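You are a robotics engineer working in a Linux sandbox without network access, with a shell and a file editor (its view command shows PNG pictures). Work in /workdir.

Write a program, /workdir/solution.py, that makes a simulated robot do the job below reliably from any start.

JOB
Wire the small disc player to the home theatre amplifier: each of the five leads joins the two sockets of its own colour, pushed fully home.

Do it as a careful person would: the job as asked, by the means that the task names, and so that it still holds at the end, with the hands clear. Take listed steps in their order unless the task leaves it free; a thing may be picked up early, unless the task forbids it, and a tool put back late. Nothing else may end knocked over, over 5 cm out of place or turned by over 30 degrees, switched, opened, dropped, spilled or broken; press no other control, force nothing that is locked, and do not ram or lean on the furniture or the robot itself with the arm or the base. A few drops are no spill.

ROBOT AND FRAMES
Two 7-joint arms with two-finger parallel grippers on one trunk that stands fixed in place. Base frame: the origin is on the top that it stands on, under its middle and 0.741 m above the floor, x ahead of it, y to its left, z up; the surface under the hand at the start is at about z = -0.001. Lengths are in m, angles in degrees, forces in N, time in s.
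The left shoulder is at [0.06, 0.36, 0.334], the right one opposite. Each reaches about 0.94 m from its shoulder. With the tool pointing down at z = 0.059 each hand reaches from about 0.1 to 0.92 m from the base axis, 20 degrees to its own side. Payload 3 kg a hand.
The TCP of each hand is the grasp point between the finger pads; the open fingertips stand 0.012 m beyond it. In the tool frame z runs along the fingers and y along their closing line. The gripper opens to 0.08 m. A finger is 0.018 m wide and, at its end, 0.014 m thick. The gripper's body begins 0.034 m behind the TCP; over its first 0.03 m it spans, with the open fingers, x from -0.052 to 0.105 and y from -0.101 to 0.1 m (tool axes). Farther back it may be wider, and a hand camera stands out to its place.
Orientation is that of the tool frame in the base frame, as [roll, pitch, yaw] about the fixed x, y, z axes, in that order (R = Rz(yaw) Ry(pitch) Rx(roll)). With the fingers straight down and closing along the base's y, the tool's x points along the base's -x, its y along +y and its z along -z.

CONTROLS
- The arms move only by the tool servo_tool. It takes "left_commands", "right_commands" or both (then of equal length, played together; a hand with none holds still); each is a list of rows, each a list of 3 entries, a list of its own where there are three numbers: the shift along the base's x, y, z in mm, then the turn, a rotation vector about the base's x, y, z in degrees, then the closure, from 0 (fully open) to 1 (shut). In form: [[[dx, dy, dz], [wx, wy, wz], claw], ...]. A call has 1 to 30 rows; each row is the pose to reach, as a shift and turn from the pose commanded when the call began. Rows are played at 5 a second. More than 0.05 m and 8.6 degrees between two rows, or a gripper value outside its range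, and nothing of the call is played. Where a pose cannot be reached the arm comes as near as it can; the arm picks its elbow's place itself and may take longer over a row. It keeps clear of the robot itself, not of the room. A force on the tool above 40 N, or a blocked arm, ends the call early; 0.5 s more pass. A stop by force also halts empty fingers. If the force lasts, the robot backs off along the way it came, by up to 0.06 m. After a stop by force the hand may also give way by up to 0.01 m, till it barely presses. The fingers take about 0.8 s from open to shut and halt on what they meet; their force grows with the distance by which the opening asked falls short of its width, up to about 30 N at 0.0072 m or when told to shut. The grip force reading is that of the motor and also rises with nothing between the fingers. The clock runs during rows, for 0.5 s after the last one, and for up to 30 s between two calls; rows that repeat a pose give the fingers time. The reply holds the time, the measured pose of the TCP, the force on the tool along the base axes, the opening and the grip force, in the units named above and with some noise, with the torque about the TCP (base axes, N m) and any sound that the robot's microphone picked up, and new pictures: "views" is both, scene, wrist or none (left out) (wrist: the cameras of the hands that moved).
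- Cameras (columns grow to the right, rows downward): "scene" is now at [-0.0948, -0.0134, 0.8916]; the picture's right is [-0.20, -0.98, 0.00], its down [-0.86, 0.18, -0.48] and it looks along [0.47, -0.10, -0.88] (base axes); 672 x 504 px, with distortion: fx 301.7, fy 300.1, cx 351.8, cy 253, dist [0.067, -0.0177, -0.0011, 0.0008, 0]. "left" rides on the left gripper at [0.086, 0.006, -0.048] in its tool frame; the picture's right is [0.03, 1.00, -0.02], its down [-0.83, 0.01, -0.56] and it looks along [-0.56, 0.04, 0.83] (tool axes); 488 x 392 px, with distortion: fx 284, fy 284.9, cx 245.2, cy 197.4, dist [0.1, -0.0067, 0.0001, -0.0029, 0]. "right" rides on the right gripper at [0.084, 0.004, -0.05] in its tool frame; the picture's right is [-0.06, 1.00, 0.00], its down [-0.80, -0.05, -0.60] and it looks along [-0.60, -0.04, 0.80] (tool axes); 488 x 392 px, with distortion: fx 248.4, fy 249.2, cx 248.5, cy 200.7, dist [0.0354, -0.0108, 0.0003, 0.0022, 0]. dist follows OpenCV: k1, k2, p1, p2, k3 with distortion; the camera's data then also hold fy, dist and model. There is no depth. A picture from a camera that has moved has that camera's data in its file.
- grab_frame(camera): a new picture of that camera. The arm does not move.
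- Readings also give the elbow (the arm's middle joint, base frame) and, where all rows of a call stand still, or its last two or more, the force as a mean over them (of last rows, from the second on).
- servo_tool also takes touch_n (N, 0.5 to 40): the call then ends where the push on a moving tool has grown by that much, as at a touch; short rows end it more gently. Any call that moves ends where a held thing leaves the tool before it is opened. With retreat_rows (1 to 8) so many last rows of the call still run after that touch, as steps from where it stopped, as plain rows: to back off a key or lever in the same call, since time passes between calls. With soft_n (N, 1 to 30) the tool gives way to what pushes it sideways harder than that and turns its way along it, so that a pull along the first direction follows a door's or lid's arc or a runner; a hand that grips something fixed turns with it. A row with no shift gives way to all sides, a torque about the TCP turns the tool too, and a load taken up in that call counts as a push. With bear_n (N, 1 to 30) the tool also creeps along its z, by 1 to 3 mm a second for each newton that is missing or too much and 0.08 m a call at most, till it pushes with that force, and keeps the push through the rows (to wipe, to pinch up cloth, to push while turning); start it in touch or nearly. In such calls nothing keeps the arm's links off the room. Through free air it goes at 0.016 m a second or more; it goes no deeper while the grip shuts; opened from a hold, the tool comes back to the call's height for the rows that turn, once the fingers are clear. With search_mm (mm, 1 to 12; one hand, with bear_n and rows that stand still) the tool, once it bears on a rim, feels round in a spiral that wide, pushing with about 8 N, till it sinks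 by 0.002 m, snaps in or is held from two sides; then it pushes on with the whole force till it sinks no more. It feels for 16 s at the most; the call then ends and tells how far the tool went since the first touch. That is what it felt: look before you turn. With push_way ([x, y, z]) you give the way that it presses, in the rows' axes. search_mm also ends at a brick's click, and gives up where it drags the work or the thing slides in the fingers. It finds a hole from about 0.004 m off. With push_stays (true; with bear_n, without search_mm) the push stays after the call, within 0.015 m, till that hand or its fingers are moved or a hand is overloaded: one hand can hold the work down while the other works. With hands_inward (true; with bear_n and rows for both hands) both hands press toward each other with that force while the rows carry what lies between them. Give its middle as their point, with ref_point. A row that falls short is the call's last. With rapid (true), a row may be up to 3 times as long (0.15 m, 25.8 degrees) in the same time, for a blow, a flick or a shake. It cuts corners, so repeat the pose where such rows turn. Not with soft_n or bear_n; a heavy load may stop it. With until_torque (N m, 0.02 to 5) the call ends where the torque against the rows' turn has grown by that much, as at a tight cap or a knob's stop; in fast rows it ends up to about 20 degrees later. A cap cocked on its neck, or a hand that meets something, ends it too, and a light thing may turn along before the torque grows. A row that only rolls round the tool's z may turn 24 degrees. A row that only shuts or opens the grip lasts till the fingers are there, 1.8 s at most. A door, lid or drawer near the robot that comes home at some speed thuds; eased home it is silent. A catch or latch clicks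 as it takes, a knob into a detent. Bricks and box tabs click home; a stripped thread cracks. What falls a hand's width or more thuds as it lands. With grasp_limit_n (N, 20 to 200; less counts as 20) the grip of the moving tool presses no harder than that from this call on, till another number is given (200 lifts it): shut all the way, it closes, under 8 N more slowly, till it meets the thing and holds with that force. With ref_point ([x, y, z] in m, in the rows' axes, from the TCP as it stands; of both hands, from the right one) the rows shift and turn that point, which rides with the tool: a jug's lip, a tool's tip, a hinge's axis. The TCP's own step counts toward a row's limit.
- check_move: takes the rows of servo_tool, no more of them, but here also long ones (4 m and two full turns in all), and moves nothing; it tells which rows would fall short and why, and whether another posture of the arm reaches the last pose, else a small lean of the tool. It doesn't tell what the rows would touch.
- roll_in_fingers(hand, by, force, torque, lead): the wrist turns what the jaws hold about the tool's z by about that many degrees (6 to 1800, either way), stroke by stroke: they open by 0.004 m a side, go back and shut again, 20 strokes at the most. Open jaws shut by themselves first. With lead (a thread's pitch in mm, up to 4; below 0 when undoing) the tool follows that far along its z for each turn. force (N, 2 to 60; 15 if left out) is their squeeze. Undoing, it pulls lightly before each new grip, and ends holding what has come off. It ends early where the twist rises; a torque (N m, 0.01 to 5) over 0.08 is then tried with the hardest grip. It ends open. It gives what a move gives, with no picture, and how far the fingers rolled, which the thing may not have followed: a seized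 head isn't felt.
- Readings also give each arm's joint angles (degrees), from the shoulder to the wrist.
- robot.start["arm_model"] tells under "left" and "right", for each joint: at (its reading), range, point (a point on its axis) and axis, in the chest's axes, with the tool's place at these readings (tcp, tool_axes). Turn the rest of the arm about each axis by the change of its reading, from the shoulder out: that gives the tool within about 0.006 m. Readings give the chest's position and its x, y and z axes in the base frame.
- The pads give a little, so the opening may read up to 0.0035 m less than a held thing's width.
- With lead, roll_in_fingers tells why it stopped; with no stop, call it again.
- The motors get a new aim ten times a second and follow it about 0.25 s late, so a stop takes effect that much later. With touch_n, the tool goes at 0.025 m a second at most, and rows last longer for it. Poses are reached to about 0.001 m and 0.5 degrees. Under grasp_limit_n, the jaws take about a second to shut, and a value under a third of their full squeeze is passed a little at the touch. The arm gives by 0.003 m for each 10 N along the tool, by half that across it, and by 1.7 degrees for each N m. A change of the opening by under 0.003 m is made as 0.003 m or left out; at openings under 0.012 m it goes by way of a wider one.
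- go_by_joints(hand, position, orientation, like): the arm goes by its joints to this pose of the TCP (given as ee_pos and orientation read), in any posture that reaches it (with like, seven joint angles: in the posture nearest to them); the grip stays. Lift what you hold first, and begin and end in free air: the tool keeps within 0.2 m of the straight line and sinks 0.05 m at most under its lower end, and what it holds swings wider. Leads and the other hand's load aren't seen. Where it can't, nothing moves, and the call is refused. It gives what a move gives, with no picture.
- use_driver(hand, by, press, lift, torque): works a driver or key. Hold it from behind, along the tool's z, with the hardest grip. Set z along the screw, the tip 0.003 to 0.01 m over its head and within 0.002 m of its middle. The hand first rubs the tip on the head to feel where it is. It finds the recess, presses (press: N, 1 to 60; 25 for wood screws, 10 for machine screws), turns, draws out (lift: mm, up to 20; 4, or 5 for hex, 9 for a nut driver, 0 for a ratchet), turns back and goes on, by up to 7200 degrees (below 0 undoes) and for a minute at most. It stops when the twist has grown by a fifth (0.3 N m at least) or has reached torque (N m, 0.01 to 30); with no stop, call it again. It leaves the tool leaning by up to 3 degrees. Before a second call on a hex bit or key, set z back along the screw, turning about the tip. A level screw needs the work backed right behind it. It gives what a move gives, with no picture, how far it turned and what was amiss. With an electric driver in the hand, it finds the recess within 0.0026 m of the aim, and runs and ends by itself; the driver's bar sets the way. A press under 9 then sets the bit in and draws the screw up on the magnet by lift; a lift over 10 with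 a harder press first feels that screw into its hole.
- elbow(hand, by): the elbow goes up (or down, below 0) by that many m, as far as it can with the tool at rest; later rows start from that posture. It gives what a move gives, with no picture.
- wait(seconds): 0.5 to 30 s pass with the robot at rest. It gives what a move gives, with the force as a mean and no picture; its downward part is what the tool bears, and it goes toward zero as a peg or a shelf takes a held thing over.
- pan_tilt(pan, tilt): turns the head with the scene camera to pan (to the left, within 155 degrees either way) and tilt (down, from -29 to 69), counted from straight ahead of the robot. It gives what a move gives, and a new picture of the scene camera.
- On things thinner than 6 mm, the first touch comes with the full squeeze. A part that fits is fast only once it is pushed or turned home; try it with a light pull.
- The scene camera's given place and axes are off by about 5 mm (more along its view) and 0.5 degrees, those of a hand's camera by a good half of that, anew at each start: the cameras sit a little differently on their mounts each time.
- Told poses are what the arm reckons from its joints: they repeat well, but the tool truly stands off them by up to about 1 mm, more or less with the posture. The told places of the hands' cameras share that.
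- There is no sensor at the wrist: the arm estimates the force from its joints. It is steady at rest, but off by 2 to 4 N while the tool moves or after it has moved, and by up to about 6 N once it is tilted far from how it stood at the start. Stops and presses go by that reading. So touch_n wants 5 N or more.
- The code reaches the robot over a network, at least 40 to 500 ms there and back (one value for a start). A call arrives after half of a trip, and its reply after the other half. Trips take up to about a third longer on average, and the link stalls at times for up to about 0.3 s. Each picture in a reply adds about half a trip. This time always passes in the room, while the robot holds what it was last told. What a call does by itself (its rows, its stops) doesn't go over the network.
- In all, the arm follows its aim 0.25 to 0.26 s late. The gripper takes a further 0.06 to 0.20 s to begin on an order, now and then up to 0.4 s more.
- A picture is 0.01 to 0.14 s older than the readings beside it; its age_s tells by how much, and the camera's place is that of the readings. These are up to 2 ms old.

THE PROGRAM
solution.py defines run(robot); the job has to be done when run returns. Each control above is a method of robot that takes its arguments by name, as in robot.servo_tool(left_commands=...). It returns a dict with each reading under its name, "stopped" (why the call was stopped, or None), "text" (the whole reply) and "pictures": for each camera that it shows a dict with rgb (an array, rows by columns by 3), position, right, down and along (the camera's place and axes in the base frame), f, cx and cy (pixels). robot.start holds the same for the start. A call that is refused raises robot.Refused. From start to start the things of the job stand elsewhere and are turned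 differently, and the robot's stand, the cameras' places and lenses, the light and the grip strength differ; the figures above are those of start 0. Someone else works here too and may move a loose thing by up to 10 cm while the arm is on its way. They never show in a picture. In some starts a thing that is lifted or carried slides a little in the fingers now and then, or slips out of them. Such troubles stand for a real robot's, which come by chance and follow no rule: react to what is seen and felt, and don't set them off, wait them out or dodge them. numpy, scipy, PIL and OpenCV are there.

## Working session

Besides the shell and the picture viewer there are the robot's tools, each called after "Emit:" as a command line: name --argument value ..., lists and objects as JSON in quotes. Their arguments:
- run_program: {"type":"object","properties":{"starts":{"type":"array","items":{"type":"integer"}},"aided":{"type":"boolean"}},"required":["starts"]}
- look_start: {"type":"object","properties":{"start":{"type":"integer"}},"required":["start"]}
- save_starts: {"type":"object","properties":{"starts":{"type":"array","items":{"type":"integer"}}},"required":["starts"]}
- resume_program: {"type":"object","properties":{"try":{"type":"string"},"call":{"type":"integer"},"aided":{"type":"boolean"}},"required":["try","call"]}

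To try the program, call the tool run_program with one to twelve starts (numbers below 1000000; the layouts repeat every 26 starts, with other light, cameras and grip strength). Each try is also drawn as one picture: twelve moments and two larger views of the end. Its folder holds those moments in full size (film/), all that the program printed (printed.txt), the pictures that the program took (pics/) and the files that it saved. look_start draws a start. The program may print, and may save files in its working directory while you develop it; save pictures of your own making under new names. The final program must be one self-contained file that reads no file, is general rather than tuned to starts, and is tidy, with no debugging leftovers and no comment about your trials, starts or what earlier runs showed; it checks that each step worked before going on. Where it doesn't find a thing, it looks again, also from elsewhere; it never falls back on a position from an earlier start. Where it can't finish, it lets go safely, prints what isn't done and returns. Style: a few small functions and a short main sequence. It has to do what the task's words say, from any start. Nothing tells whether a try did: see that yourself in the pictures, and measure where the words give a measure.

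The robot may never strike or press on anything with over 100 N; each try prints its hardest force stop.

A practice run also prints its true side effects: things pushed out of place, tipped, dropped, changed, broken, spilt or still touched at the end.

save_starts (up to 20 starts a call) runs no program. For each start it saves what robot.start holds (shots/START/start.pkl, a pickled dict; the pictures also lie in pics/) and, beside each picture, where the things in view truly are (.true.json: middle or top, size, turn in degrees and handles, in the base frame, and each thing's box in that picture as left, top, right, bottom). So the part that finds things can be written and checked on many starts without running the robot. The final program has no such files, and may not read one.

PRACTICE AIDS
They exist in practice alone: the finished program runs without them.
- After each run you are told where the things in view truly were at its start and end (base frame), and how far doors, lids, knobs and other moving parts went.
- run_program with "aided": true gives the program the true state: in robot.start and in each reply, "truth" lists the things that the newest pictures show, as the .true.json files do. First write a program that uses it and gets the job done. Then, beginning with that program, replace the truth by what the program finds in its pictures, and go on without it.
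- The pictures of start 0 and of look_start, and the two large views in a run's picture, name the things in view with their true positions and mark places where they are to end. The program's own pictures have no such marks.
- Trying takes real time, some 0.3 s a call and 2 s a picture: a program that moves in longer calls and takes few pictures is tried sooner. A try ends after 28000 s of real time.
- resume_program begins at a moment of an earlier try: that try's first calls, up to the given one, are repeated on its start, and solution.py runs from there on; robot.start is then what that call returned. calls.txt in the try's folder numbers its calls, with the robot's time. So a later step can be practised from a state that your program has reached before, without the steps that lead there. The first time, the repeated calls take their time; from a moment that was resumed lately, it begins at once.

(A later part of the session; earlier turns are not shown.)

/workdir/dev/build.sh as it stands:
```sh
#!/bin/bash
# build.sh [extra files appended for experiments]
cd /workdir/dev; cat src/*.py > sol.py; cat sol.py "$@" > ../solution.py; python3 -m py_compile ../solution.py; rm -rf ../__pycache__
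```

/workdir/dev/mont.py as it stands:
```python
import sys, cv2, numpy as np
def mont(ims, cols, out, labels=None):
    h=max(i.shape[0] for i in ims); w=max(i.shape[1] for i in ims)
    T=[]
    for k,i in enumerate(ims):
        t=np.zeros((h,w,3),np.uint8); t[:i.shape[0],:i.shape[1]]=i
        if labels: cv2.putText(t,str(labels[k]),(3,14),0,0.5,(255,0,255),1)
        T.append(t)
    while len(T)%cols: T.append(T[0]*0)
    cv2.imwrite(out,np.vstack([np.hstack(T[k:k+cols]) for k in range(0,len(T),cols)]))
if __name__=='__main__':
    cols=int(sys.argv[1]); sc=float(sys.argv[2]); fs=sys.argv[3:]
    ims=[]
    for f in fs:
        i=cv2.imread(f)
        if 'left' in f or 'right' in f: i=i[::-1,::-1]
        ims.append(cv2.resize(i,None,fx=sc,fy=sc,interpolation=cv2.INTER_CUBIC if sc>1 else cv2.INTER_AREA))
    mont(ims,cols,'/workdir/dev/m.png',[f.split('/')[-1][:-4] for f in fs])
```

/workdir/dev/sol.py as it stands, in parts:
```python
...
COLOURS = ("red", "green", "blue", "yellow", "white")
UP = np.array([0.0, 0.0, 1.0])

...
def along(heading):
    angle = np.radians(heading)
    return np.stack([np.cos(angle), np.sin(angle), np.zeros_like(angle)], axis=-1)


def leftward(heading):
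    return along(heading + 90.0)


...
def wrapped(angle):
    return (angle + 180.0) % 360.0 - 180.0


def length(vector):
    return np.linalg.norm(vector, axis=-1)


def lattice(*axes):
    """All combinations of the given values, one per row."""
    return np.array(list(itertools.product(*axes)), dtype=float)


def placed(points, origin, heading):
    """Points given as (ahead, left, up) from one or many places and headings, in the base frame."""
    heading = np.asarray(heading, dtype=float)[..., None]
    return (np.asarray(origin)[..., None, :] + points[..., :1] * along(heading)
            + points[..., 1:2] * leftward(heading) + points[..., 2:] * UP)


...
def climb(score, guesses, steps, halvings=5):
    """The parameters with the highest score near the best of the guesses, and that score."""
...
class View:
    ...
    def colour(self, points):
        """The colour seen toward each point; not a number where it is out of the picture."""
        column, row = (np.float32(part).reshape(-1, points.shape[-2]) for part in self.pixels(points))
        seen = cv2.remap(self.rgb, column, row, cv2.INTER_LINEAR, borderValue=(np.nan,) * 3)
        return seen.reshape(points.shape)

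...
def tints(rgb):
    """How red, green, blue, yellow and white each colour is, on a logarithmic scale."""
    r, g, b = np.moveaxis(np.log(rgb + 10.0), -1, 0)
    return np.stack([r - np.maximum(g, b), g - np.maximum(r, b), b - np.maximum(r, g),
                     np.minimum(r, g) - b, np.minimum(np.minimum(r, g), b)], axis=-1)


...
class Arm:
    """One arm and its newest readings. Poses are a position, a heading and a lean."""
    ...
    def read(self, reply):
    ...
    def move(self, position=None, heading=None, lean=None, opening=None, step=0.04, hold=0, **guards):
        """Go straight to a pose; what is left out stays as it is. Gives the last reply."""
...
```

Emit:
run_program --starts '[11,16,2,9]' --aided true

```text
start 11: the program ran to its end; ended at 120 s after 68 calls; force stops 0; side effects: none; picture: runs/014_start11/film.png
truly, at the start (base frame, m): green signal lead middle [0.313, 0.317, -0.005]; green signal plug middle [0.424, 0.353, -0.002], turned 75.0 degrees; green signal plug middle [0.451, 0.3, -0.002], turned 74.0 degrees; white signal lead middle [0.24, 0.173, -0.005]; white signal plug middle [0.368, 0.138, -0.002], turned 45.0 degrees; white signal plug middle [0.315, 0.053, -0.002], turned 55.0 degrees; yellow signal lead middle [0.322, -0.023, -0.005]; yellow signal plug middle [0.387, 0.086, -0.002], turned 166.0 degrees; yellow signal plug middle [0.464, -0.006, -0.002], turned 120.0 degrees; red signal lead middle [0.252, -0.099, -0.005]; red signal plug middle [0.379, -0.089, -0.002], turned 83.0 degrees; red signal plug middle [0.374, -0.15, -0.002], turned 62.0 degrees; blue signal lead middle [0.336, -0.254, -0.005]; blue signal plug middle [0.414, -0.175, -0.002], turned 99.0 degrees; blue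 signal plug middle [0.475, -0.21, -0.002], turned 124.0 degrees; small disc player middle [0.552, 0.186, 0.026], turned -108.0 degrees
truly, at the end (base frame, m): green signal lead middle [0.313, 0.317, -0.005]; green signal plug middle [0.424, 0.353, -0.002], turned 75.0 degrees; green signal plug middle [0.451, 0.3, -0.002], turned 74.0 degrees; white signal lead middle [0.24, 0.173, -0.005]; white signal plug middle [0.368, 0.138, -0.002], turned 45.0 degrees; white signal plug middle [0.315, 0.053, -0.002], turned 55.0 degrees; yellow signal lead middle [0.322, -0.023, -0.005]; yellow signal plug middle [0.387, 0.086, -0.002], turned 166.0 degrees; yellow signal plug middle [0.464, -0.006, -0.002], turned 120.0 degrees; red signal lead middle [0.252, -0.099, -0.005]; red signal plug middle [0.379, -0.089, -0.002], turned 83.0 degrees; red signal plug middle [0.374, -0.15, -0.002], turned 62.0 degrees; blue signal lead middle [0.336, -0.254, -0.005]; blue signal plug middle [0.414, -0.175, -0.002], turned 99.0 degrees; blue signal plug middle [0.475, -0.21, -0.002], turned 124.0 degrees; small disc player middle [0.56, 0.184, 0.026], turned -105.0 degrees
offsets [array([ 0.0015, -0.0013,  0.0015]), array([-0.0016,  0.0015,  0.0006])]
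[ 0.0014 -0.0012  0.0016]
[-0.0023  0.0015  0.0007]

start 16: the program ran to its end; ended at 81 s after 69 calls; force stops 0; side effects: none; picture: runs/014_start16/film.png
truly, at the start (base frame, m): green signal lead middle [0.22, 0.195, -0.005]; green signal plug middle [0.353, 0.183, -0.002], turned 53.0 degrees; green signal plug middle [0.322, 0.122, -0.002], turned 97.0 degrees; white signal lead middle [0.239, 0.022, -0.005]; white signal plug middle [0.368, 0.094, -0.002], turned 115.0 degrees; white signal plug middle [0.362, -0.013, -0.002], turned 95.0 degrees; yellow signal lead middle [0.265, -0.124, -0.005]; yellow signal plug middle [0.392, -0.131, -0.002], turned 104.0 degrees; yellow signal plug middle [0.388, -0.154, -0.002], turned 91.0 degrees; red signal lead middle [0.326, -0.195, -0.005]; red signal plug middle [0.458, -0.165, -0.002], turned 82.0 degrees; red signal plug middle [0.451, -0.223, -0.002], turned 82.0 degrees; blue signal lead middle [0.298, -0.313, -0.005]; blue signal plug middle [0.427, -0.283, -0.002], turned 102.0 degrees; blue signal plug middle [0.421, -0.38, -0.002], turned 71.0 degrees; small disc player middle [0.529, 0.112, 0.026], turned -95.0 degrees
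truly, at the end (base frame, m): green signal lead middle [0.22, 0.195, -0.005]; green signal plug middle [0.353, 0.183, -0.002], turned 53.0 degrees; green signal plug middle [0.322, 0.122, -0.002], turned 97.0 degrees; white signal lead middle [0.239, 0.022, -0.005]; white signal plug middle [0.368, 0.094, -0.002], turned 115.0 degrees; white signal plug middle [0.362, -0.013, -0.002], turned 95.0 degrees; yellow signal lead middle [0.265, -0.124, -0.005]; yellow signal plug middle [0.392, -0.131, -0.002], turned 104.0 degrees; yellow signal plug middle [0.388, -0.154, -0.002], turned 91.0 degrees; red signal lead middle [0.326, -0.195, -0.005]; red signal plug middle [0.458, -0.165, -0.002], turned 82.0 degrees; red signal plug middle [0.451, -0.223, -0.002], turned 82.0 degrees; blue signal lead middle [0.298, -0.313, -0.005]; blue signal plug middle [0.427, -0.283, -0.002], turned 102.0 degrees; blue signal plug middle [0.421, -0.38, -0.002], turned 71.0 degrees; small disc player middle [0.547, 0.112, 0.026], turned -94.0 degrees
offsets [array([ 0.0003, -0.0002, -0.0008]), array([ 0.0018,  0.0005, -0.0048])]
[ 0.0009 -0.0005 -0.0009]
[ 0.0021  0.0001 -0.0046]

start 2: the program ran to its end; ended at 89 s after 68 calls; force stops 2, the hardest at 46 N; side effects: none; picture: runs/014_start2/film.png
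truly, at the start (base frame, m): green signal lead middle [0.125, -0.047, -0.001]; green signal plug middle [0.158, 0.114, 0.002], turned 147.0 degrees; green signal plug middle [0.242, -0.028, 0.002], turned 178.0 degrees; white signal lead middle [0.233, -0.229, 0.0]; white signal plug middle [0.272, -0.102, 0.002], turned 153.0 degrees; white signal plug middle [0.316, -0.13, 0.002], turned 149.0 degrees; yellow signal lead middle [0.268, -0.166, -0.001]; yellow signal plug middle [0.381, -0.098, 0.002], turned 106.0 degrees; yellow signal plug middle [0.4, -0.153, 0.002], turned 109.0 degrees; red signal lead middle [0.363, -0.353, -0.001]; red signal plug middle [0.394, -0.236, 0.002], turned 163.0 degrees; red signal plug middle [0.425, -0.231, 0.002], turned 161.0 degrees; blue signal lead middle [0.402, -0.427, -0.001]; blue signal plug middle [0.474, -0.324, 0.002], turned 127.0 degrees; blue signal plug middle [0.499, -0.337, 0.002], turned 145.0 degrees; home theatre amplifier middle [0.611, -0.167, 0.044], turned -59.0 degrees
truly, at the end (base frame, m): green signal lead middle [0.125, -0.047, -0.001]; green signal plug middle [0.158, 0.114, 0.002], turned 147.0 degrees; green signal plug middle [0.242, -0.028, 0.002], turned 178.0 degrees; white signal lead middle [0.233, -0.229, 0.0]; white signal plug middle [0.272, -0.102, 0.002], turned 153.0 degrees; white signal plug middle [0.316, -0.13, 0.002], turned 149.0 degrees; yellow signal lead middle [0.268, -0.166, -0.001]; yellow signal plug middle [0.381, -0.098, 0.002], turned 106.0 degrees; yellow signal plug middle [0.4, -0.153, 0.002], turned 109.0 degrees; red signal lead middle [0.363, -0.353, -0.001]; red signal plug middle [0.394, -0.236, 0.002], turned 163.0 degrees; red signal plug middle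 [0.425, -0.231, 0.002], turned 161.0 degrees; blue signal lead middle [0.402, -0.427, -0.001]; blue signal plug middle [0.474, -0.324, 0.002], turned 127.0 degrees; blue signal plug middle [0.499, -0.337, 0.002], turned 145.0 degrees; small disc player middle [0.449, 0.099, 0.029], turned -62.0 degrees
offsets [array([ 0.0013, -0.0042, -0.0007]), array([-0.0011, -0.0003,  0.0033])]
[ 0.0011 -0.0044 -0.001 ]
[-0.001  -0.0003  0.0029]

start 9: the program ran to its end; ended at 89 s after 67 calls; force stops 2, the hardest at 50 N; side effects: none; picture: runs/014_start9/film.png
truly, at the start (base frame, m): green signal lead middle [0.328, 0.275, 0.001]; green signal plug middle [0.459, 0.258, 0.004], turned 70.0 degrees; green signal plug middle [0.439, 0.204, 0.004], turned 70.0 degrees; white signal lead middle [0.307, 0.09, 0.001]; white signal plug middle [0.423, 0.11, 0.004], turned 86.0 degrees; white signal plug middle [0.442, 0.094, 0.004], turned 113.0 degrees; yellow signal lead middle [0.28, -0.05, 0.002]; yellow signal plug middle [0.389, 0.025, 0.004], turned 112.0 degrees; yellow signal plug middle [0.409, -0.029, 0.004], turned 114.0 degrees; red signal lead middle [0.235, -0.125, 0.003]; red signal plug middle [0.362, -0.146, 0.004], turned 70.0 degrees; red signal plug middle [0.354, -0.182, 0.004], turned 71.0 degrees; blue signal lead middle [0.214, -0.161, 0.002]; blue signal plug middle [0.325, -0.239, 0.004], turned 48.0 degrees; blue signal plug middle [0.287, -0.261, 0.004], turned 55.0 degrees; home theatre amplifier middle [0.521, -0.208, 0.046], turned -102.0 degrees
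truly, at the end (base frame, m): green signal lead middle [0.328, 0.275, 0.001]; green signal plug middle [0.459, 0.258, 0.004], turned 70.0 degrees; green signal plug middle [0.439, 0.204, 0.004], turned 70.0 degrees; white signal lead middle [0.307, 0.09, 0.001]; white signal plug middle [0.423, 0.11, 0.004], turned 86.0 degrees; white signal plug middle [0.442, 0.094, 0.004], turned 113.0 degrees; yellow signal lead middle [0.28, -0.05, 0.002]; yellow signal plug middle [0.389, 0.025, 0.004], turned 112.0 degrees; yellow signal plug middle [0.409, -0.029, 0.004], turned 114.0 degrees; red signal lead middle [0.235, -0.125, 0.003]; red signal plug middle [0.362, -0.146, 0.004], turned 70.0 degrees; red signal plug middle [0.354, -0.182, 0.004], turned 71.0 degrees; blue signal lead middle [0.214, -0.161, 0.002]; blue signal plug middle [0.325, -0.239, 0.004], turned 48.0 degrees; blue signal plug middle [0.287, -0.261, 0.004], turned 55.0 degrees; home theatre amplifier middle [0.535, -0.211, 0.046], turned -102.0 degrees
offsets [array([ 0.0042, -0.0009, -0.0049]), array([-0.0026,  0.0021,  0.0005])]
[ 0.0042 -0.001  -0.005 ]
[-0.0027  0.0023  0.0001]
```

```bash
cd /workdir; for s in 11 16 2 9; do echo == $s; grep  "FIT\|press" runs/014_start$s/log.txt -h | sed 's/prepare_boxes.//; s/the force on the tool//' | cut -c1-175; done
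```

```text
== 11
   FIT [ 0.4951 -0.1268  0.0323] 5.67 0.03740 [1.1565 1.4722 1.4112 0.9155 0.9858] 0.3s
#12 seat_box/press servo l t25.5 p[0.4979, -0.2326, 0.0414] o[-179.7, 19.7, -174.4] F[-0.6, 1.0, 2.8] g0.0032  stopped in row 23 (left hand):  changed by as much as was asked;
   FIT [ 0.4965 -0.1279  0.0324] 6.17 0.03740 [1.202  1.5116 1.4547 0.9469 1.047 ] 0.1s
#20 seat_box/press servo l t42.0 p[0.4866, -0.0259, 0.0415] o[179.9, 19.7, -173.9] F[-12.5, -0.3, 2.8] g0.0042  
#21 seat_box/press servo l t43.9 p[0.4884, -0.0262, 0.0428] o[-179.9, 19.9, -173.7] F[-0.6, 0.7, 2.5] g0.0042  stopped in row 4 (left hand):  changed by as much as was asked; 
   FIT [ 0.5037 -0.1211  0.0325] 2.44 0.03740 [1.1178 1.4498 1.4057 0.9538 1.0301] 0.1s
   FIT [ 0.505  -0.1209  0.0318] 2.60 0.03753 [1.1689 1.5033 1.4454 0.9706 1.0481] 0.1s
   FIT [0.465  0.2143 0.0322] -18.16 0.03756 [1.5788 1.2625 0.9818 1.08   1.4309] 0.3s
#41 seat_box/press servo l t77.2 p[0.4341, 0.1142, 0.0424] o[179.9, 20.1, 161.9] F[-0.4, 0.8, 2.5] g0.0038  stopped in row 24 (left hand):  changed by as much as was asked; th
   FIT [0.4706 0.2069 0.0319] -15.09 0.03756 [1.6142 1.2649 1.0101 1.129  1.52  ] 0.1s
#49 seat_box/press servo l t93.0 p[0.4882, 0.3084, 0.0423] o[179.9, 19.9, 165.1] F[-1.0, 2.3, 3.5] g0.0032  stopped in row 18 (left hand):  changed by as much as was asked; th
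   FIT [0.4717 0.2073 0.0318] -15.39 0.03756 [1.6372 1.2641 0.989  1.1004 1.4921] 0.1s
   FIT [0.4716 0.2075 0.032 ] -15.40 0.03752 [1.5785 1.2761 0.9726 1.0843 1.4907] 0.1s
== 16
   FIT [ 0.5377 -0.1976  0.033 ] 10.43 0.03783 [1.3304 1.5524 1.4685 0.9663 0.9613] 0.3s
#12 seat_box/press servo r t18.3 p[0.5483, -0.3005, 0.041] o[180.0, 19.7, -169.5] F[-0.4, 1.4, -1.2] g0.0041  stopped in row 18 (right hand):  changed by as much as was asked;
   FIT [ 0.5397 -0.1984  0.033 ] 11.28 0.03783 [1.4374 1.6431 1.5483 1.024  1.0204] 0.1s
#20 seat_box/press servo r t29.8 p[0.512, -0.0984, 0.0423] o[179.7, 19.9, -169.0] F[0.5, 2.1, -1.3] g0.0032  stopped in row 19 (right hand):  changed by as much as was asked; 
   FIT [ 0.5409 -0.1964  0.0329] 10.43 0.03783 [1.4442 1.6493 1.5558 1.044  1.0318] 0.1s
   FIT [ 0.5422 -0.1968  0.0323] 10.51 0.03808 [1.3322 1.5556 1.4639 0.964  0.9541] 0.1s
   FIT [0.4372 0.1202 0.0328] -4.53 0.03780 [1.6472 1.3706 1.1156 1.1674 1.5369] 0.2s
#40 seat_box/press servo r t50.7 p[0.4311, 0.0172, 0.0439] o[-179.6, 20.0, 176.0] F[-7.4, 0.8, 0.2] g0.0041  
#41 seat_box/press servo r t52.1 p[0.4327, 0.0165, 0.0436] o[-179.6, 20.2, 175.6] F[0.7, 2.2, -0.7] g0.0044  stopped in row 4 (right hand):  changed by as much as was asked; t
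   FIT [0.4466 0.1133 0.033 ] -0.67 0.03780 [1.6149 1.3341 1.0659 1.1798 1.4875] 0.1s
#49 seat_box/press servo r t64.3 p[0.4495, 0.2186, 0.0463] o[179.7, 20.2, 179.4] F[-9.0, 2.9, 3.7] g0.0039  
#50 seat_box/press servo r t65.6 p[0.4506, 0.2185, 0.0462] o[179.8, 20.3, 179.4] F[0.1, 1.6, -0.7] g0.0039  stopped in row 3 (right hand):  changed by as much as was asked; th
   FIT [0.4553 0.1188 0.0331] -4.06 0.03780 [1.6081 1.3157 1.0673 1.1374 1.4832] 0.1s
   FIT [0.4548 0.1192 0.0332] -4.17 0.03768 [1.654  1.3664 1.1225 1.2014 1.5353] 0.1s
== 2
   FIT [ 0.5334 -0.2145  0.0359] 30.91 0.03791 [1.2949 1.5653 1.5423 1.0809 1.2197] 0.2s
#12 seat_box/press servo r t20.8 p[0.5803, -0.3077, 0.0454] o[-180.0, 19.5, -149.1] F[-1.5, -4.0, 1.5] g0.0031  stopped in row 19 (right hand):  changed by as much as was aske
   FIT [ 0.536  -0.2144  0.0357] 31.95 0.03791 [1.3274 1.57   1.5609 1.0972 1.253 ] 0.1s
#20 seat_box/press servo r t33.1 p[0.4762, -0.1291, 0.0462] o[-179.8, 19.7, -148.1] F[-0.4, -1.2, 0.3] g0.0034  stopped in row 20 (right hand):  changed by as much as was aske
   FIT [ 0.5376 -0.2111  0.0358] 30.42 0.03791 [1.282  1.5418 1.5173 1.0764 1.2394] 0.1s
   FIT [ 0.5374 -0.2108  0.0359] 30.42 0.03787 [1.3319 1.6182 1.5862 1.1353 1.2742] 0.1s
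   FIT [0.3564 0.0493 0.0364] 28.21 0.03768 [1.7647 1.4592 1.1766 1.293  1.5968] 0.3s
#40 seat_box/press servo r t55.3 p[0.406, -0.0412, 0.0474] o[-179.9, 20.3, -151.2] F[-1.7, 0.3, -1.2] g0.0039  stopped in row 24 (right hand):  passed its limit at 46 N (the r
   FIT [0.3647 0.0484 0.0363] 31.06 0.03768 [1.7803 1.4633 1.1633 1.2957 1.6033] 0.1s
#49 seat_box/press servo r t69.0 p[0.3103, 0.1372, 0.0453] o[-179.8, 20.3, -149.2] F[-0.3, -0.3, 0.2] g0.0034  stopped in row 22 (right hand):  passed its limit at 40 N (the r
   FIT [0.3678 0.0554 0.0364] 28.63 0.03768 [1.8129 1.4911 1.2027 1.3309 1.6574] 0.1s
   FIT [0.3687 0.0557 0.0358] 28.55 0.03788 [1.7399 1.4231 1.1544 1.273  1.579 ] 0.1s
== 9
   FIT [ 0.4342 -0.1896  0.037 ] -11.80 0.03753 [1.3369 1.6513 1.5809 1.1038 1.1682] 0.2s
#12 seat_box/press servo l t21.5 p[0.4127, -0.2952, 0.0491] o[-179.5, 19.6, 168.3] F[-0.5, -0.4, 1.8] g0.003  stopped in row 24 (left hand):  changed by as much as was asked; 
   FIT [ 0.4401 -0.1965  0.0372] -8.41 0.03753 [1.3895 1.6791 1.6168 1.1247 1.1958] 0.1s
#20 seat_box/press servo l t35.0 p[0.4552, -0.0946, 0.0457] o[179.6, 19.9, 170.6] F[-13.9, 1.6, 2.2] g0.0039  
   FIT [ 0.4479 -0.1933  0.0369] -11.43 0.03753 [1.3526 1.6717 1.6115 1.1171 1.1987] 0.1s
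   FIT [ 0.4474 -0.1931  0.0373] -11.32 0.03741 [1.3681 1.6742 1.6048 1.1238 1.196 ] 0.1s
   FIT [0.5098 0.1454 0.0373] -16.99 0.03737 [1.7202 1.5348 1.237  1.2727 1.6652] 0.3s
#40 seat_box/press servo l t58.7 p[0.4769, 0.0482, 0.0468] o[-179.6, 20.0, 163.2] F[-1.3, 0.6, 1.3] g0.0041  stopped in row 20 (left hand):  passed its limit at 50 N (the read
   FIT [0.5134 0.1397 0.0378] -14.21 0.03737 [1.7434 1.4712 1.1592 1.2363 1.6549] 0.1s
#48 seat_box/press servo l t70.7 p[0.5288, 0.2423, 0.0467] o[179.7, 19.5, 165.6] F[-1.0, -0.6, 2.8] g0.0032  stopped in row 17 (left hand):  changed by as much as was asked; t
   FIT [0.5137 0.1396 0.0379] -14.18 0.03737 [1.7785 1.5153 1.1938 1.269  1.6982] 0.1s
   FIT [0.5137 0.1396 0.0378] -14.26 0.03737 [1.728  1.5033 1.1859 1.2429 1.6679] 0.1s
```

```bash
cd /workdir/dev; cat > x3.py <<'E'
def camera_offset(v,a): return np.zeros(3)
class View:
    def __init__(s,*a): pass
def run(robot):
    robot.start['pictures']={'left':0,'right':0}
    arm=Arm(robot,'right'); arm.opening=0.004
    n=along(-4.6); l=leftward(-4.6)
    def tr():
        r=robot.grab_frame(camera='right')
        print([(x['name'][:5],x['centre'],x['yaw']+90,x.get('tilt')) for x in r['truth'] if 'signal' not in x['name']])
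    m=np.array([0.437,0.120,0.06])
    arm.move(m-0.03*n-0.15*l); arm.move(m+0.02*n-0.15*l,step=0.01)
    for k in range(14):
        r=arm.move(arm.position+0.012*l,step=0.002,touch_n=14)
        print(arm.position,arm.force,(r['stopped'] or '')[30:80])
        if k%4==3: tr()
    arm.move(arm.position-0.01*l+0.08*UP)
E
./build.sh x3.py dbg.py
```

```text
(no output)
```

Emit:
resume_program --try "012_start16" --call 37 --aided true

```text
start 16: the program ran to its end; ended at 66 s after 20 calls; force stops 0; side effects: none; picture: runs/015_start16/film.png
truly, at the start (base frame, m): green signal lead middle [0.22, 0.195, -0.005]; green signal plug middle [0.353, 0.183, -0.002], turned 53.0 degrees; green signal plug middle [0.322, 0.122, -0.002], turned 97.0 degrees; white signal lead middle [0.239, 0.022, -0.005]; white signal plug middle [0.368, 0.094, -0.002], turned 115.0 degrees; white signal plug middle [0.362, -0.013, -0.002], turned 95.0 degrees; yellow signal lead middle [0.265, -0.124, -0.005]; yellow signal plug middle [0.392, -0.131, -0.002], turned 104.0 degrees; yellow signal plug middle [0.388, -0.154, -0.002], turned 91.0 degrees; red signal lead middle [0.326, -0.195, -0.005]; red signal plug middle [0.458, -0.165, -0.002], turned 82.0 degrees; red signal plug middle [0.451, -0.223, -0.002], turned 82.0 degrees; blue signal lead middle [0.298, -0.313, -0.005]; blue signal plug middle [0.427, -0.283, -0.002], turned 102.0 degrees; blue signal plug middle [0.421, -0.38, -0.002], turned 71.0 degrees; small disc player middle [0.529, 0.112, 0.026], turned -95.0 degrees
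truly, at the end (base frame, m): green signal lead middle [0.22, 0.195, -0.005]; green signal plug middle [0.353, 0.183, -0.002], turned 53.0 degrees; green signal plug middle [0.322, 0.122, -0.002], turned 97.0 degrees; white signal lead middle [0.239, 0.022, -0.005]; white signal plug middle [0.368, 0.094, -0.002], turned 115.0 degrees; white signal plug middle [0.362, -0.013, -0.002], turned 95.0 degrees; yellow signal lead middle [0.265, -0.124, -0.005]; yellow signal plug middle [0.392, -0.131, -0.002], turned 104.0 degrees; yellow signal plug middle [0.388, -0.154, -0.002], turned 91.0 degrees; red signal lead middle [0.326, -0.195, -0.005]; red signal plug middle [0.458, -0.165, -0.002], turned 82.0 degrees; red signal plug middle [0.451, -0.223, -0.002], turned 82.0 degrees; blue signal lead middle [0.298, -0.313, -0.005]; blue signal plug middle [0.427, -0.283, -0.002], turned 102.0 degrees; blue signal plug middle [0.421, -0.38, -0.002], turned 71.0 degrees; small disc player middle [0.535, 0.156, 0.026], turned -99.0 degrees
[ 0.4458 -0.0199  0.0592] [0.7 1.  1. ] 
[ 0.4467 -0.0168  0.0592] [ 0.   1.1 -1. ]  the force on the tool changed by as much as was a
[ 0.4462 -0.0086  0.0598] [-3.5 -8.5  3.7] 
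[0.4473 0.0033 0.0592] [-4.  -7.9  3. ] 
[('small', [0.535, 0.131, 0.026], -8.0, 0)]
[0.4479 0.0119 0.0597] [-0.6 -2.6  1.5]  the force on the tool changed by as much as was a
[0.4479 0.0118 0.0597] [-2.2 -1.8  1. ]  the force on the tool changed by as much as was a
[0.4479 0.0119 0.0597] [-1.7 -1.3  0.5]  the force on the tool changed by as much as was a
[0.448  0.0122 0.0597] [-3.2 -3.1  0.9]  the force on the tool changed by as much as was a
[('small', [0.537, 0.139, 0.026], -9.0, 0), ('home ', [0.631, -0.181, 0.04], 10.0, 0)]
[0.4485 0.0144 0.0596] [ 0.  -3.6  0.2]  the force on the tool changed by as much as was a
[0.4483 0.0149 0.0598] [-2.9 -4.2  1.3]  the force on the tool changed by as much as was a
[0.4491 0.0219 0.0595] [ -7.9 -14.3   5.4] 
[0.4496 0.0258 0.059 ] [ 1.1  2.7 -0.5]  the force on the tool changed by as much as was a
[('small', [0.535, 0.154, 0.026], -9.0, 0), ('home ', [0.631, -0.181, 0.04], 10.0, 0)]
[0.451  0.0273 0.0592] [ 0.2  1.9 -1.1]  the force on the tool changed by as much as was a
[0.4509 0.0278 0.0594] [-1.1 -1.1  0.7]  the force on the tool changed by as much as was a
```

```bash
cd /workdir/dev; cat > src/d_plugs.py <<'E'
# ---------------------------------------------------------------- loose plugs

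@dataclass
class Plug:
    colour: str
    middle: np.ndarray
    heading: float
    quality: float = 0.0


class Chart:
    """A view redrawn from straight above, as how far each lead's colour stands out from the bench."""

    def __init__(self, view, centre, half_size, cell=0.001):
        self.view, self.corner, self.cell = view, centre - (half_size, half_size, 0), cell
        steps = np.arange(0, 2 * half_size, cell)
        self.ground = self.corner + np.stack(np.meshgrid(steps, steps, [0.0], indexing="ij"), axis=-1)[:, :, 0]
        rgb = view.colour(self.ground)
        self.seen = ~np.isnan(rgb[..., 0])
        coarse = rgb[::5, ::5]
        coarse = coarse[tuple(ndimage.distance_transform_edt(~self.seen[::5, ::5], return_indices=True)[1])]
        bench = cv2.resize(ndimage.median_filter(coarse, size=(11, 11, 1)), rgb.shape[:2])
        gain = np.log(rgb.max(axis=-1) + 10) - np.log(bench.max(axis=-1) + 10)
        tint = tints(rgb)
        excess = np.minimum(tint, tint - tints(bench))
        excess[..., 4] -= np.maximum(tint[..., :4].max(axis=-1) - 0.2, 0)
        self.layers = np.nan_to_num(np.dstack([excess / TYPICAL_TINT, -gain / 0.7])).astype(np.float32)

    def at(self, layer, points):
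        cells = np.moveaxis((points - self.corner)[..., :2] / self.cell, -1, 0)
        return ndimage.map_coordinates(layer, cells, order=1)

    def plug_scores(self, colour, poses):
        """How like a plug each pose (x, y, heading) looks: a coloured body, a black boot, then the cable."""
        tint, dark = self.layers[..., COLOURS.index(colour)], self.layers[..., 5]

        def mean(layer, ahead, aside):
            points = placed(lattice(ahead, aside, [0]) / 1000, poses * (1, 1, 0), poses[:, 2])
            return np.tanh(np.maximum(self.at(layer, points), 0)).mean(axis=1)

        body = np.minimum(mean(tint, [2, 5, 8, 11.5], [-4, -2, 2, 4]), mean(tint, [-2, -5, -8, -11.5], [-4, -2, 2, 4]))
        around = mean(tint, [-11, -6, 0, 6, 11], [-7.5, 7.5]) + mean(tint, [-18, -15, 15, 18], [-4, 4])
        boot, cable = mean(dark, [-20.5, -18, -15.5], [-1.2, 1.2]), mean(tint, [-26, -29, -32], [0])
        return body - around / 2 + (np.minimum(boot, body) + np.minimum(cable, body)) / 2

    def plugs(self, colour):
        thick = ndimage.gaussian_filter(np.tanh(np.maximum(self.layers[..., COLOURS.index(colour)], 0)), 0.005 / self.cell)
        peaks = (thick == ndimage.maximum_filter(thick, size=9)) & (thick > 0.2)
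        shifts = lattice(*[np.arange(-0.009, 0.01, 0.003)] * 2, np.arange(0, 360, 10))
        found = []
        for point in self.ground[peaks][np.argsort(-thick[peaks])[:6]]:
            guesses = shifts + point * (1, 1, 0)
            for _ in range(2):
                pose, quality = climb(lambda poses: self.plug_scores(colour, poses), guesses, [0.001, 0.001, 3], 3)
                found.append(Plug(colour, np.array([pose[0], pose[1], point[2]]), wrapped(pose[2]), quality))
                guesses = guesses[length((guesses - pose)[:, :2]) > 0.007]
        return found


def distinct(plugs, count):
    """The best few of these sightings that are convincing and not of the same plug."""
    kept = []
    for plug in sorted(plugs, key=lambda plug: -plug.quality):
        if plug.quality > 0.5 and not any(
                abs((plug.middle - other.middle) @ leftward(other.heading)) < 0.009
                and length(plug.middle - other.middle) < 0.02 for other in kept):
            kept.append(plug)
    return kept[:count]


E
sed -i 's/^UP = np.array/TYPICAL_TINT = np.array([1.0, 0.55, 0.5, 1.1, 0.6])\nUP = np.array/' src/a_head.py
cat > rl.py <<'E'
import pickle,glob,zlib,cv2,numpy as np
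def load(run):
    run=run if '/' in run else '/workdir/runs/'+run
    L=pickle.load(open(run+'/log.pkl','rb')); M={}
    for f in glob.glob(run+'/pics/*.png'):
        i=np.ascontiguousarray(cv2.imread(f)[:,:,::-1]); M[zlib.crc32(i.tobytes())]=(i,f)
    for n,kw,r,st in L:
        if isinstance(r,dict):
            for c,p in r['pictures'].items(): p['rgb'],p['file']=M[p['crc']]
    return L
class Fake:
    """replays a logged try"""
    class Refused(Exception): pass
    def __init__(s,L): s.L=L; s.start=L[0][2]; s.k=0
    def __getattr__(s,name):
        def g(**kw):
            s.k+=1
            if s.k>=len(s.L) or s.L[s.k][0]!=name: raise SystemExit(f'replay diverged at {s.k} {name}')
            r=s.L[s.k][2]
            if isinstance(r,str): raise s.Refused(r)
            return r
        return g
E
cat > t8.py <<'E'
from sol import *
import rl,time
from mont import mont
ims=[]
for run in ('012_start1','012_start3','014_start2','014_start9','014_start11','014_start16'):
    L=rl.load(run); rob=rl.Fake(L); arms={h:Arm(rob,h) for h in('left','right')}
    T={}
    for e in L:
        for x in e[2].get('truth',[]):
            if 'plug' in x['name']: T[tuple(x['centre'])]=x
    z=np.mean([k[2] for k in T])
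    charts=[]; t=time.time()
    for n,kw,r,st in L:
        if n=='grab_frame' and 'survey' in st:
            h=kw['camera']; a=arms[h]; a.read(last)
            v=View(r['pictures'][h],a.rotation.apply(a.camera_offset))
            charts.append(Chart(v,np.array([*v.origin[:2],z+0.002]),0.3))
        if 'left_ee_pos' in r: last=r
    print(run,'%.1f'%(time.time()-t))
    for c in COLOURS:
        allp=sum((ch.plugs(c) for ch in charts),[]); s=''
        for p in allp: p.quality+=0.3
        for p in distinct(allp,4):
            x=min(T.values(),key=lambda x:length(p.middle-x['centre'])); d=p.middle-x['centre']
            s+=' | %.2f '%(p.quality-0.3)+('FP' if length(d)>0.01 or c not in x['name'] else '%.1f %.1f %.0f'%(d@along(p.heading)*1e3,d@leftward(p.heading)*1e3,wrapped(p.heading+90-x['yaw'])))
        print('  ',c,s)
    print('%.1f'%(time.time()-t))
    for ch in charts:
        Ly=np.clip(ch.layers,0,1)
        im=Ly[...,:5]@np.array([[0,0,255],[0,255,0],[255,80,0],[0,255,255],[255,255,255]])+Ly[...,5:]*np.array([90,0,90])
        ims.append(cv2.resize(np.clip(im,0,255).astype(np.uint8)[::-1,::-1],None,fx=.66,fy=.66,interpolation=cv2.INTER_AREA))
mont(ims,4,'m.png')
E
./build.sh; python3 t8.py
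```

```text
012_start1 0.3
   red  | 1.28 -3.6 0.0 0 | 1.27 -3.3 -0.1 2 | 0.81 FP | 0.70 FP
   green  | 1.36 -4.1 -1.5 1 | 1.32 -3.3 -1.6 2 | 0.74 FP | 0.73 FP
   blue  | 1.19 -4.0 2.2 2 | 1.15 -3.1 2.7 2 | 0.90 FP | 0.83 FP
   yellow  | 1.30 -3.8 -1.4 0 | 1.29 -3.9 -1.2 1 | 0.95 FP | 0.84 FP
   white  | 1.59 -3.7 -0.7 0 | 1.55 -4.1 -2.0 -1 | 1.05 FP | 1.00 FP
1.2
012_start3 0.3
   red  | 1.18 -1.8 -0.6 1 | 1.12 -2.4 1.1 0 | 0.88 FP | 0.69 FP
   green  | 1.23 -3.1 -0.9 0 | 1.20 -2.8 -0.6 -0 | 0.87 FP | 0.80 FP
   blue  | 1.21 -2.8 2.0 0 | 1.06 -2.1 2.6 2 | 0.84 FP | 0.70 FP
   yellow  | 1.20 -2.9 0.4 1 | 1.17 -2.4 1.0 0 | 0.79 FP | 0.78 FP
   white  | 1.53 -2.4 -1.2 1 | 1.49 -2.4 -1.4 0 | 1.03 FP | 0.90 FP
1.2
014_start2 0.3
   red  | 1.28 -2.3 0.6 1 | 1.23 -2.9 0.9 1 | 0.83 FP | 0.79 FP
   green  | 1.35 -4.3 -0.6 -1 | 1.23 -2.9 1.8 -0 | 0.79 FP | 0.78 FP
   blue  | 1.16 -3.1 0.9 -0 | 1.15 -4.2 0.4 1 | 0.88 FP | 0.76 FP
   yellow  | 1.36 -3.5 -1.8 2 | 1.30 -2.6 -1.2 1 | 0.81 FP | 0.77 FP
   white  | 1.39 -5.0 1.8 0 | 1.28 -4.8 1.9 0 | 1.05 FP | 1.02 FP
1.2
014_start9 0.3
   red  | 1.29 -3.5 -0.3 0 | 1.28 -3.8 -1.6 -0 | 0.87 FP | 0.71 FP
   green  | 1.37 -3.3 -2.6 0 | 1.33 -2.5 -2.0 1 | 0.84 FP | 0.72 FP
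   blue  | 1.22 -3.6 -1.2 -0 | 1.18 -2.3 -1.4 -1 | 0.83 FP | 0.78 FP
   yellow  | 1.24 -3.2 0.5 2 | 1.23 -4.0 0.6 2 | 0.88 FP | 0.76 FP
   white  | 1.38 -2.2 0.6 1 | 0.99 FP | 0.93 FP | 0.87 FP
1.2
014_start11 0.3
   red  | 1.15 -1.0 -0.2 0 | 1.14 -0.9 -0.8 0 | 0.77 FP | 0.75 FP
   green  | 1.25 -3.3 0.3 1 | 1.21 -3.0 0.0 0 | 0.84 FP | 0.76 FP
   blue  | 1.05 -1.8 -0.6 0 | 1.04 -1.1 -1.3 -2 | 0.85 FP | 0.66 FP
   yellow  | 1.15 -3.5 3.8 -1 | 1.13 -2.3 2.4 -1 | 0.77 FP | 0.76 FP
   white  | 1.23 -3.3 -1.2 -1 | 1.21 -3.5 -0.9 -1 | 1.02 FP | 0.96 FP
1.2
014_start16 0.3
   red  | 1.23 -2.3 -1.2 1 | 1.22 -2.4 -0.1 2 | 0.75 FP | 0.72 FP
   green  | 1.32 -4.2 0.4 -0 | 1.21 -2.9 -1.1 0 | 0.75 FP | 0.70 FP
   blue  | 1.30 -2.3 -0.1 1 | 1.12 -1.9 0.3 1 | 0.71 FP | 0.69 FP
   yellow  | 1.16 -2.7 -0.7 0 | 1.08 -3.1 -3.5 -2 | 0.81 FP | 0.62 FP
   white  | 1.56 -3.3 1.7 0 | 1.55 -3.6 0.9 -1 | 1.07 FP | 1.06 FP
1.1
```

View /workdir/dev/m.png

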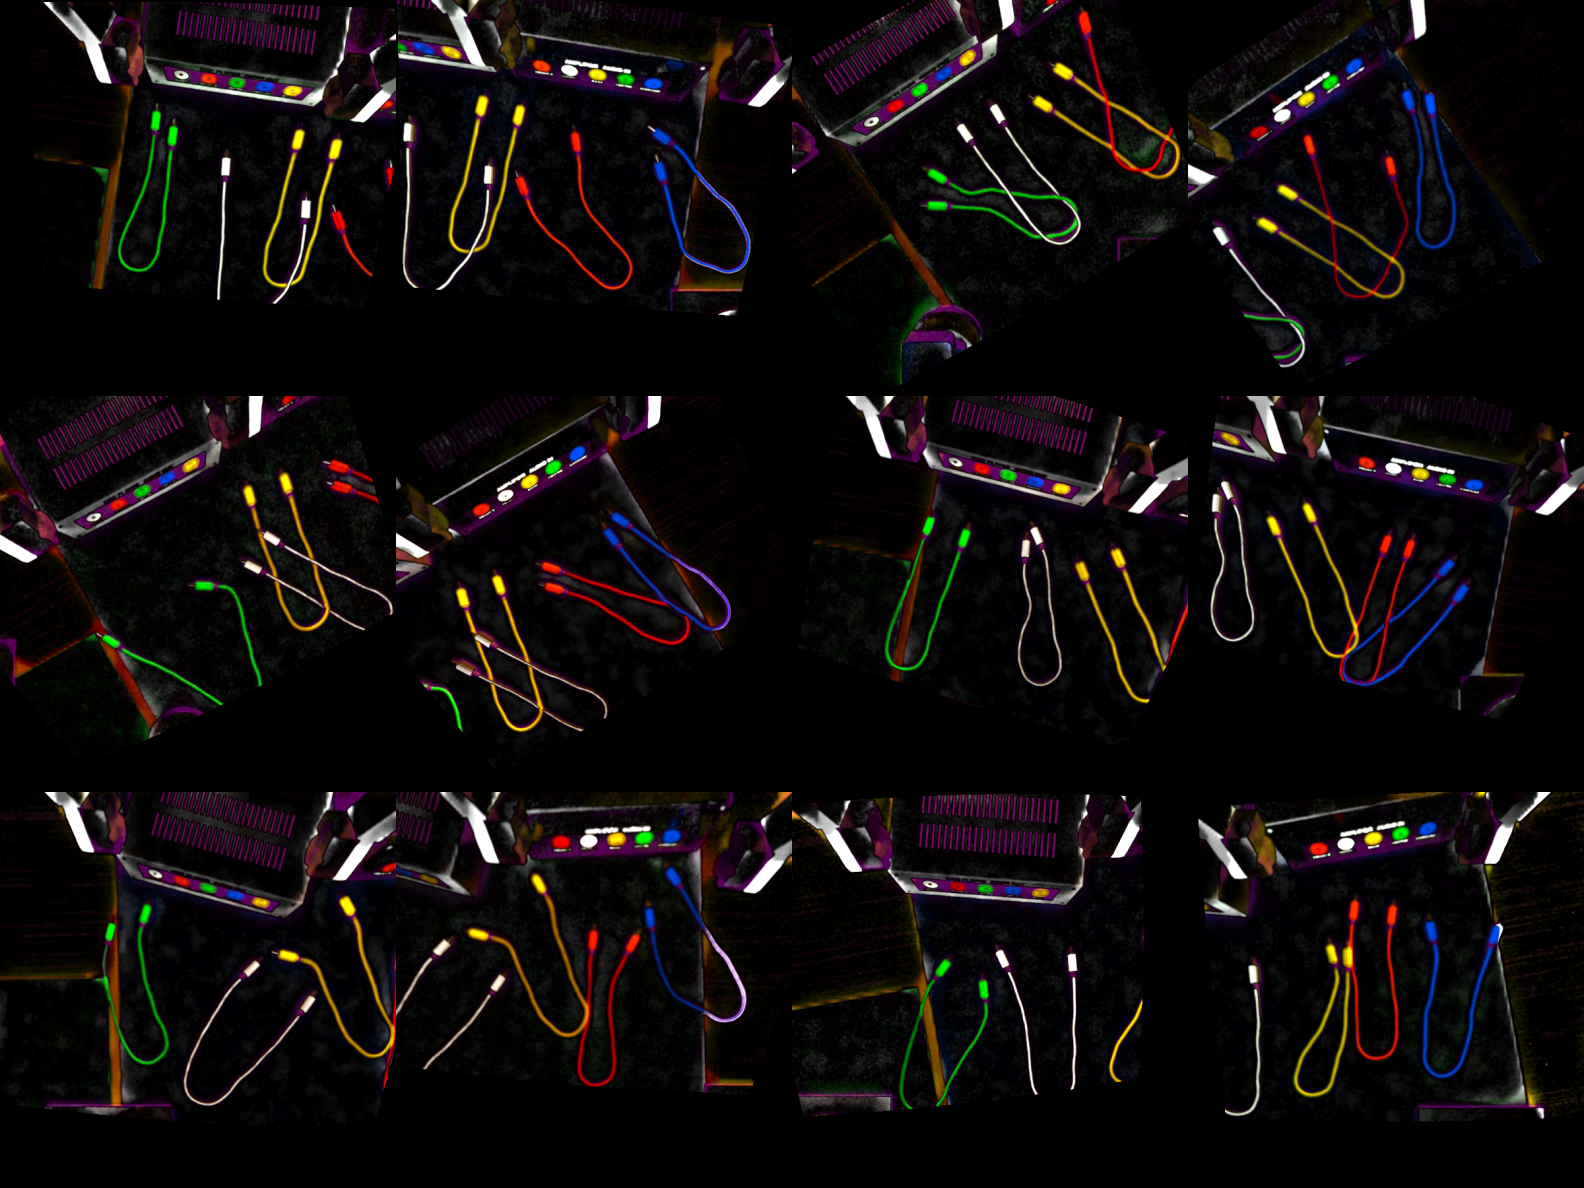

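```bash
cd /workdir/dev; cat > t9.py <<'E'
from sol import *
import pickle,json
from mont import mont
class R: start=pickle.load(open('../shots/0/start.pkl','rb'))
a=Arm(R,'left'); print(a.camera_offset)
p0=R.start['pictures']['left']; A0=np.array([p0['right'],p0['down'],p0['along']]); oc=A0@a.rotation.apply(a.camera_offset)
ims=[]
for f,c,h in (('030',[0.43,0.016,0.0045],-15.),('056',[0.43,0.016,0.0045],-16.),('057',[0.43,0.016,0.0045],-16.),('057',[0.486,0.022,0.038],-3.),('056',[0.486,0.022,0.038],-3.),('057',[0.432,0.165,0.0045],10.)):
    f=f'../runs/005_start0/pics/{f}_left'; d=json.load(open(f+'.json')); d['rgb']=cv2.imread(f+'.png')
    v=View(d,np.array([d['right'],d['down'],d['along']]).T@oc)
    g=lattice(np.arange(0.032,-0.036,-0.0001)[:680],np.arange(0.012,-0.012,-0.0001)[:240],[0])
    im=np.nan_to_num(v.colour(placed(g,np.array(c),h).reshape(680,240,3))).astype(np.uint8)
    for k in range(-30,31,5): cv2.line(im,(0,320-k*10),(30 if k%10 else 60,320-k*10),(255,255,255)); cv2.putText(im,str(k),(205,324-k*10),0,0.4,(255,255,255))
    ims.append(im)
mont(ims,6,'m.png')
E
python3 t9.py
```

```text
[ 1.625e-03 -2.150e-03 -7.500e-05]
```

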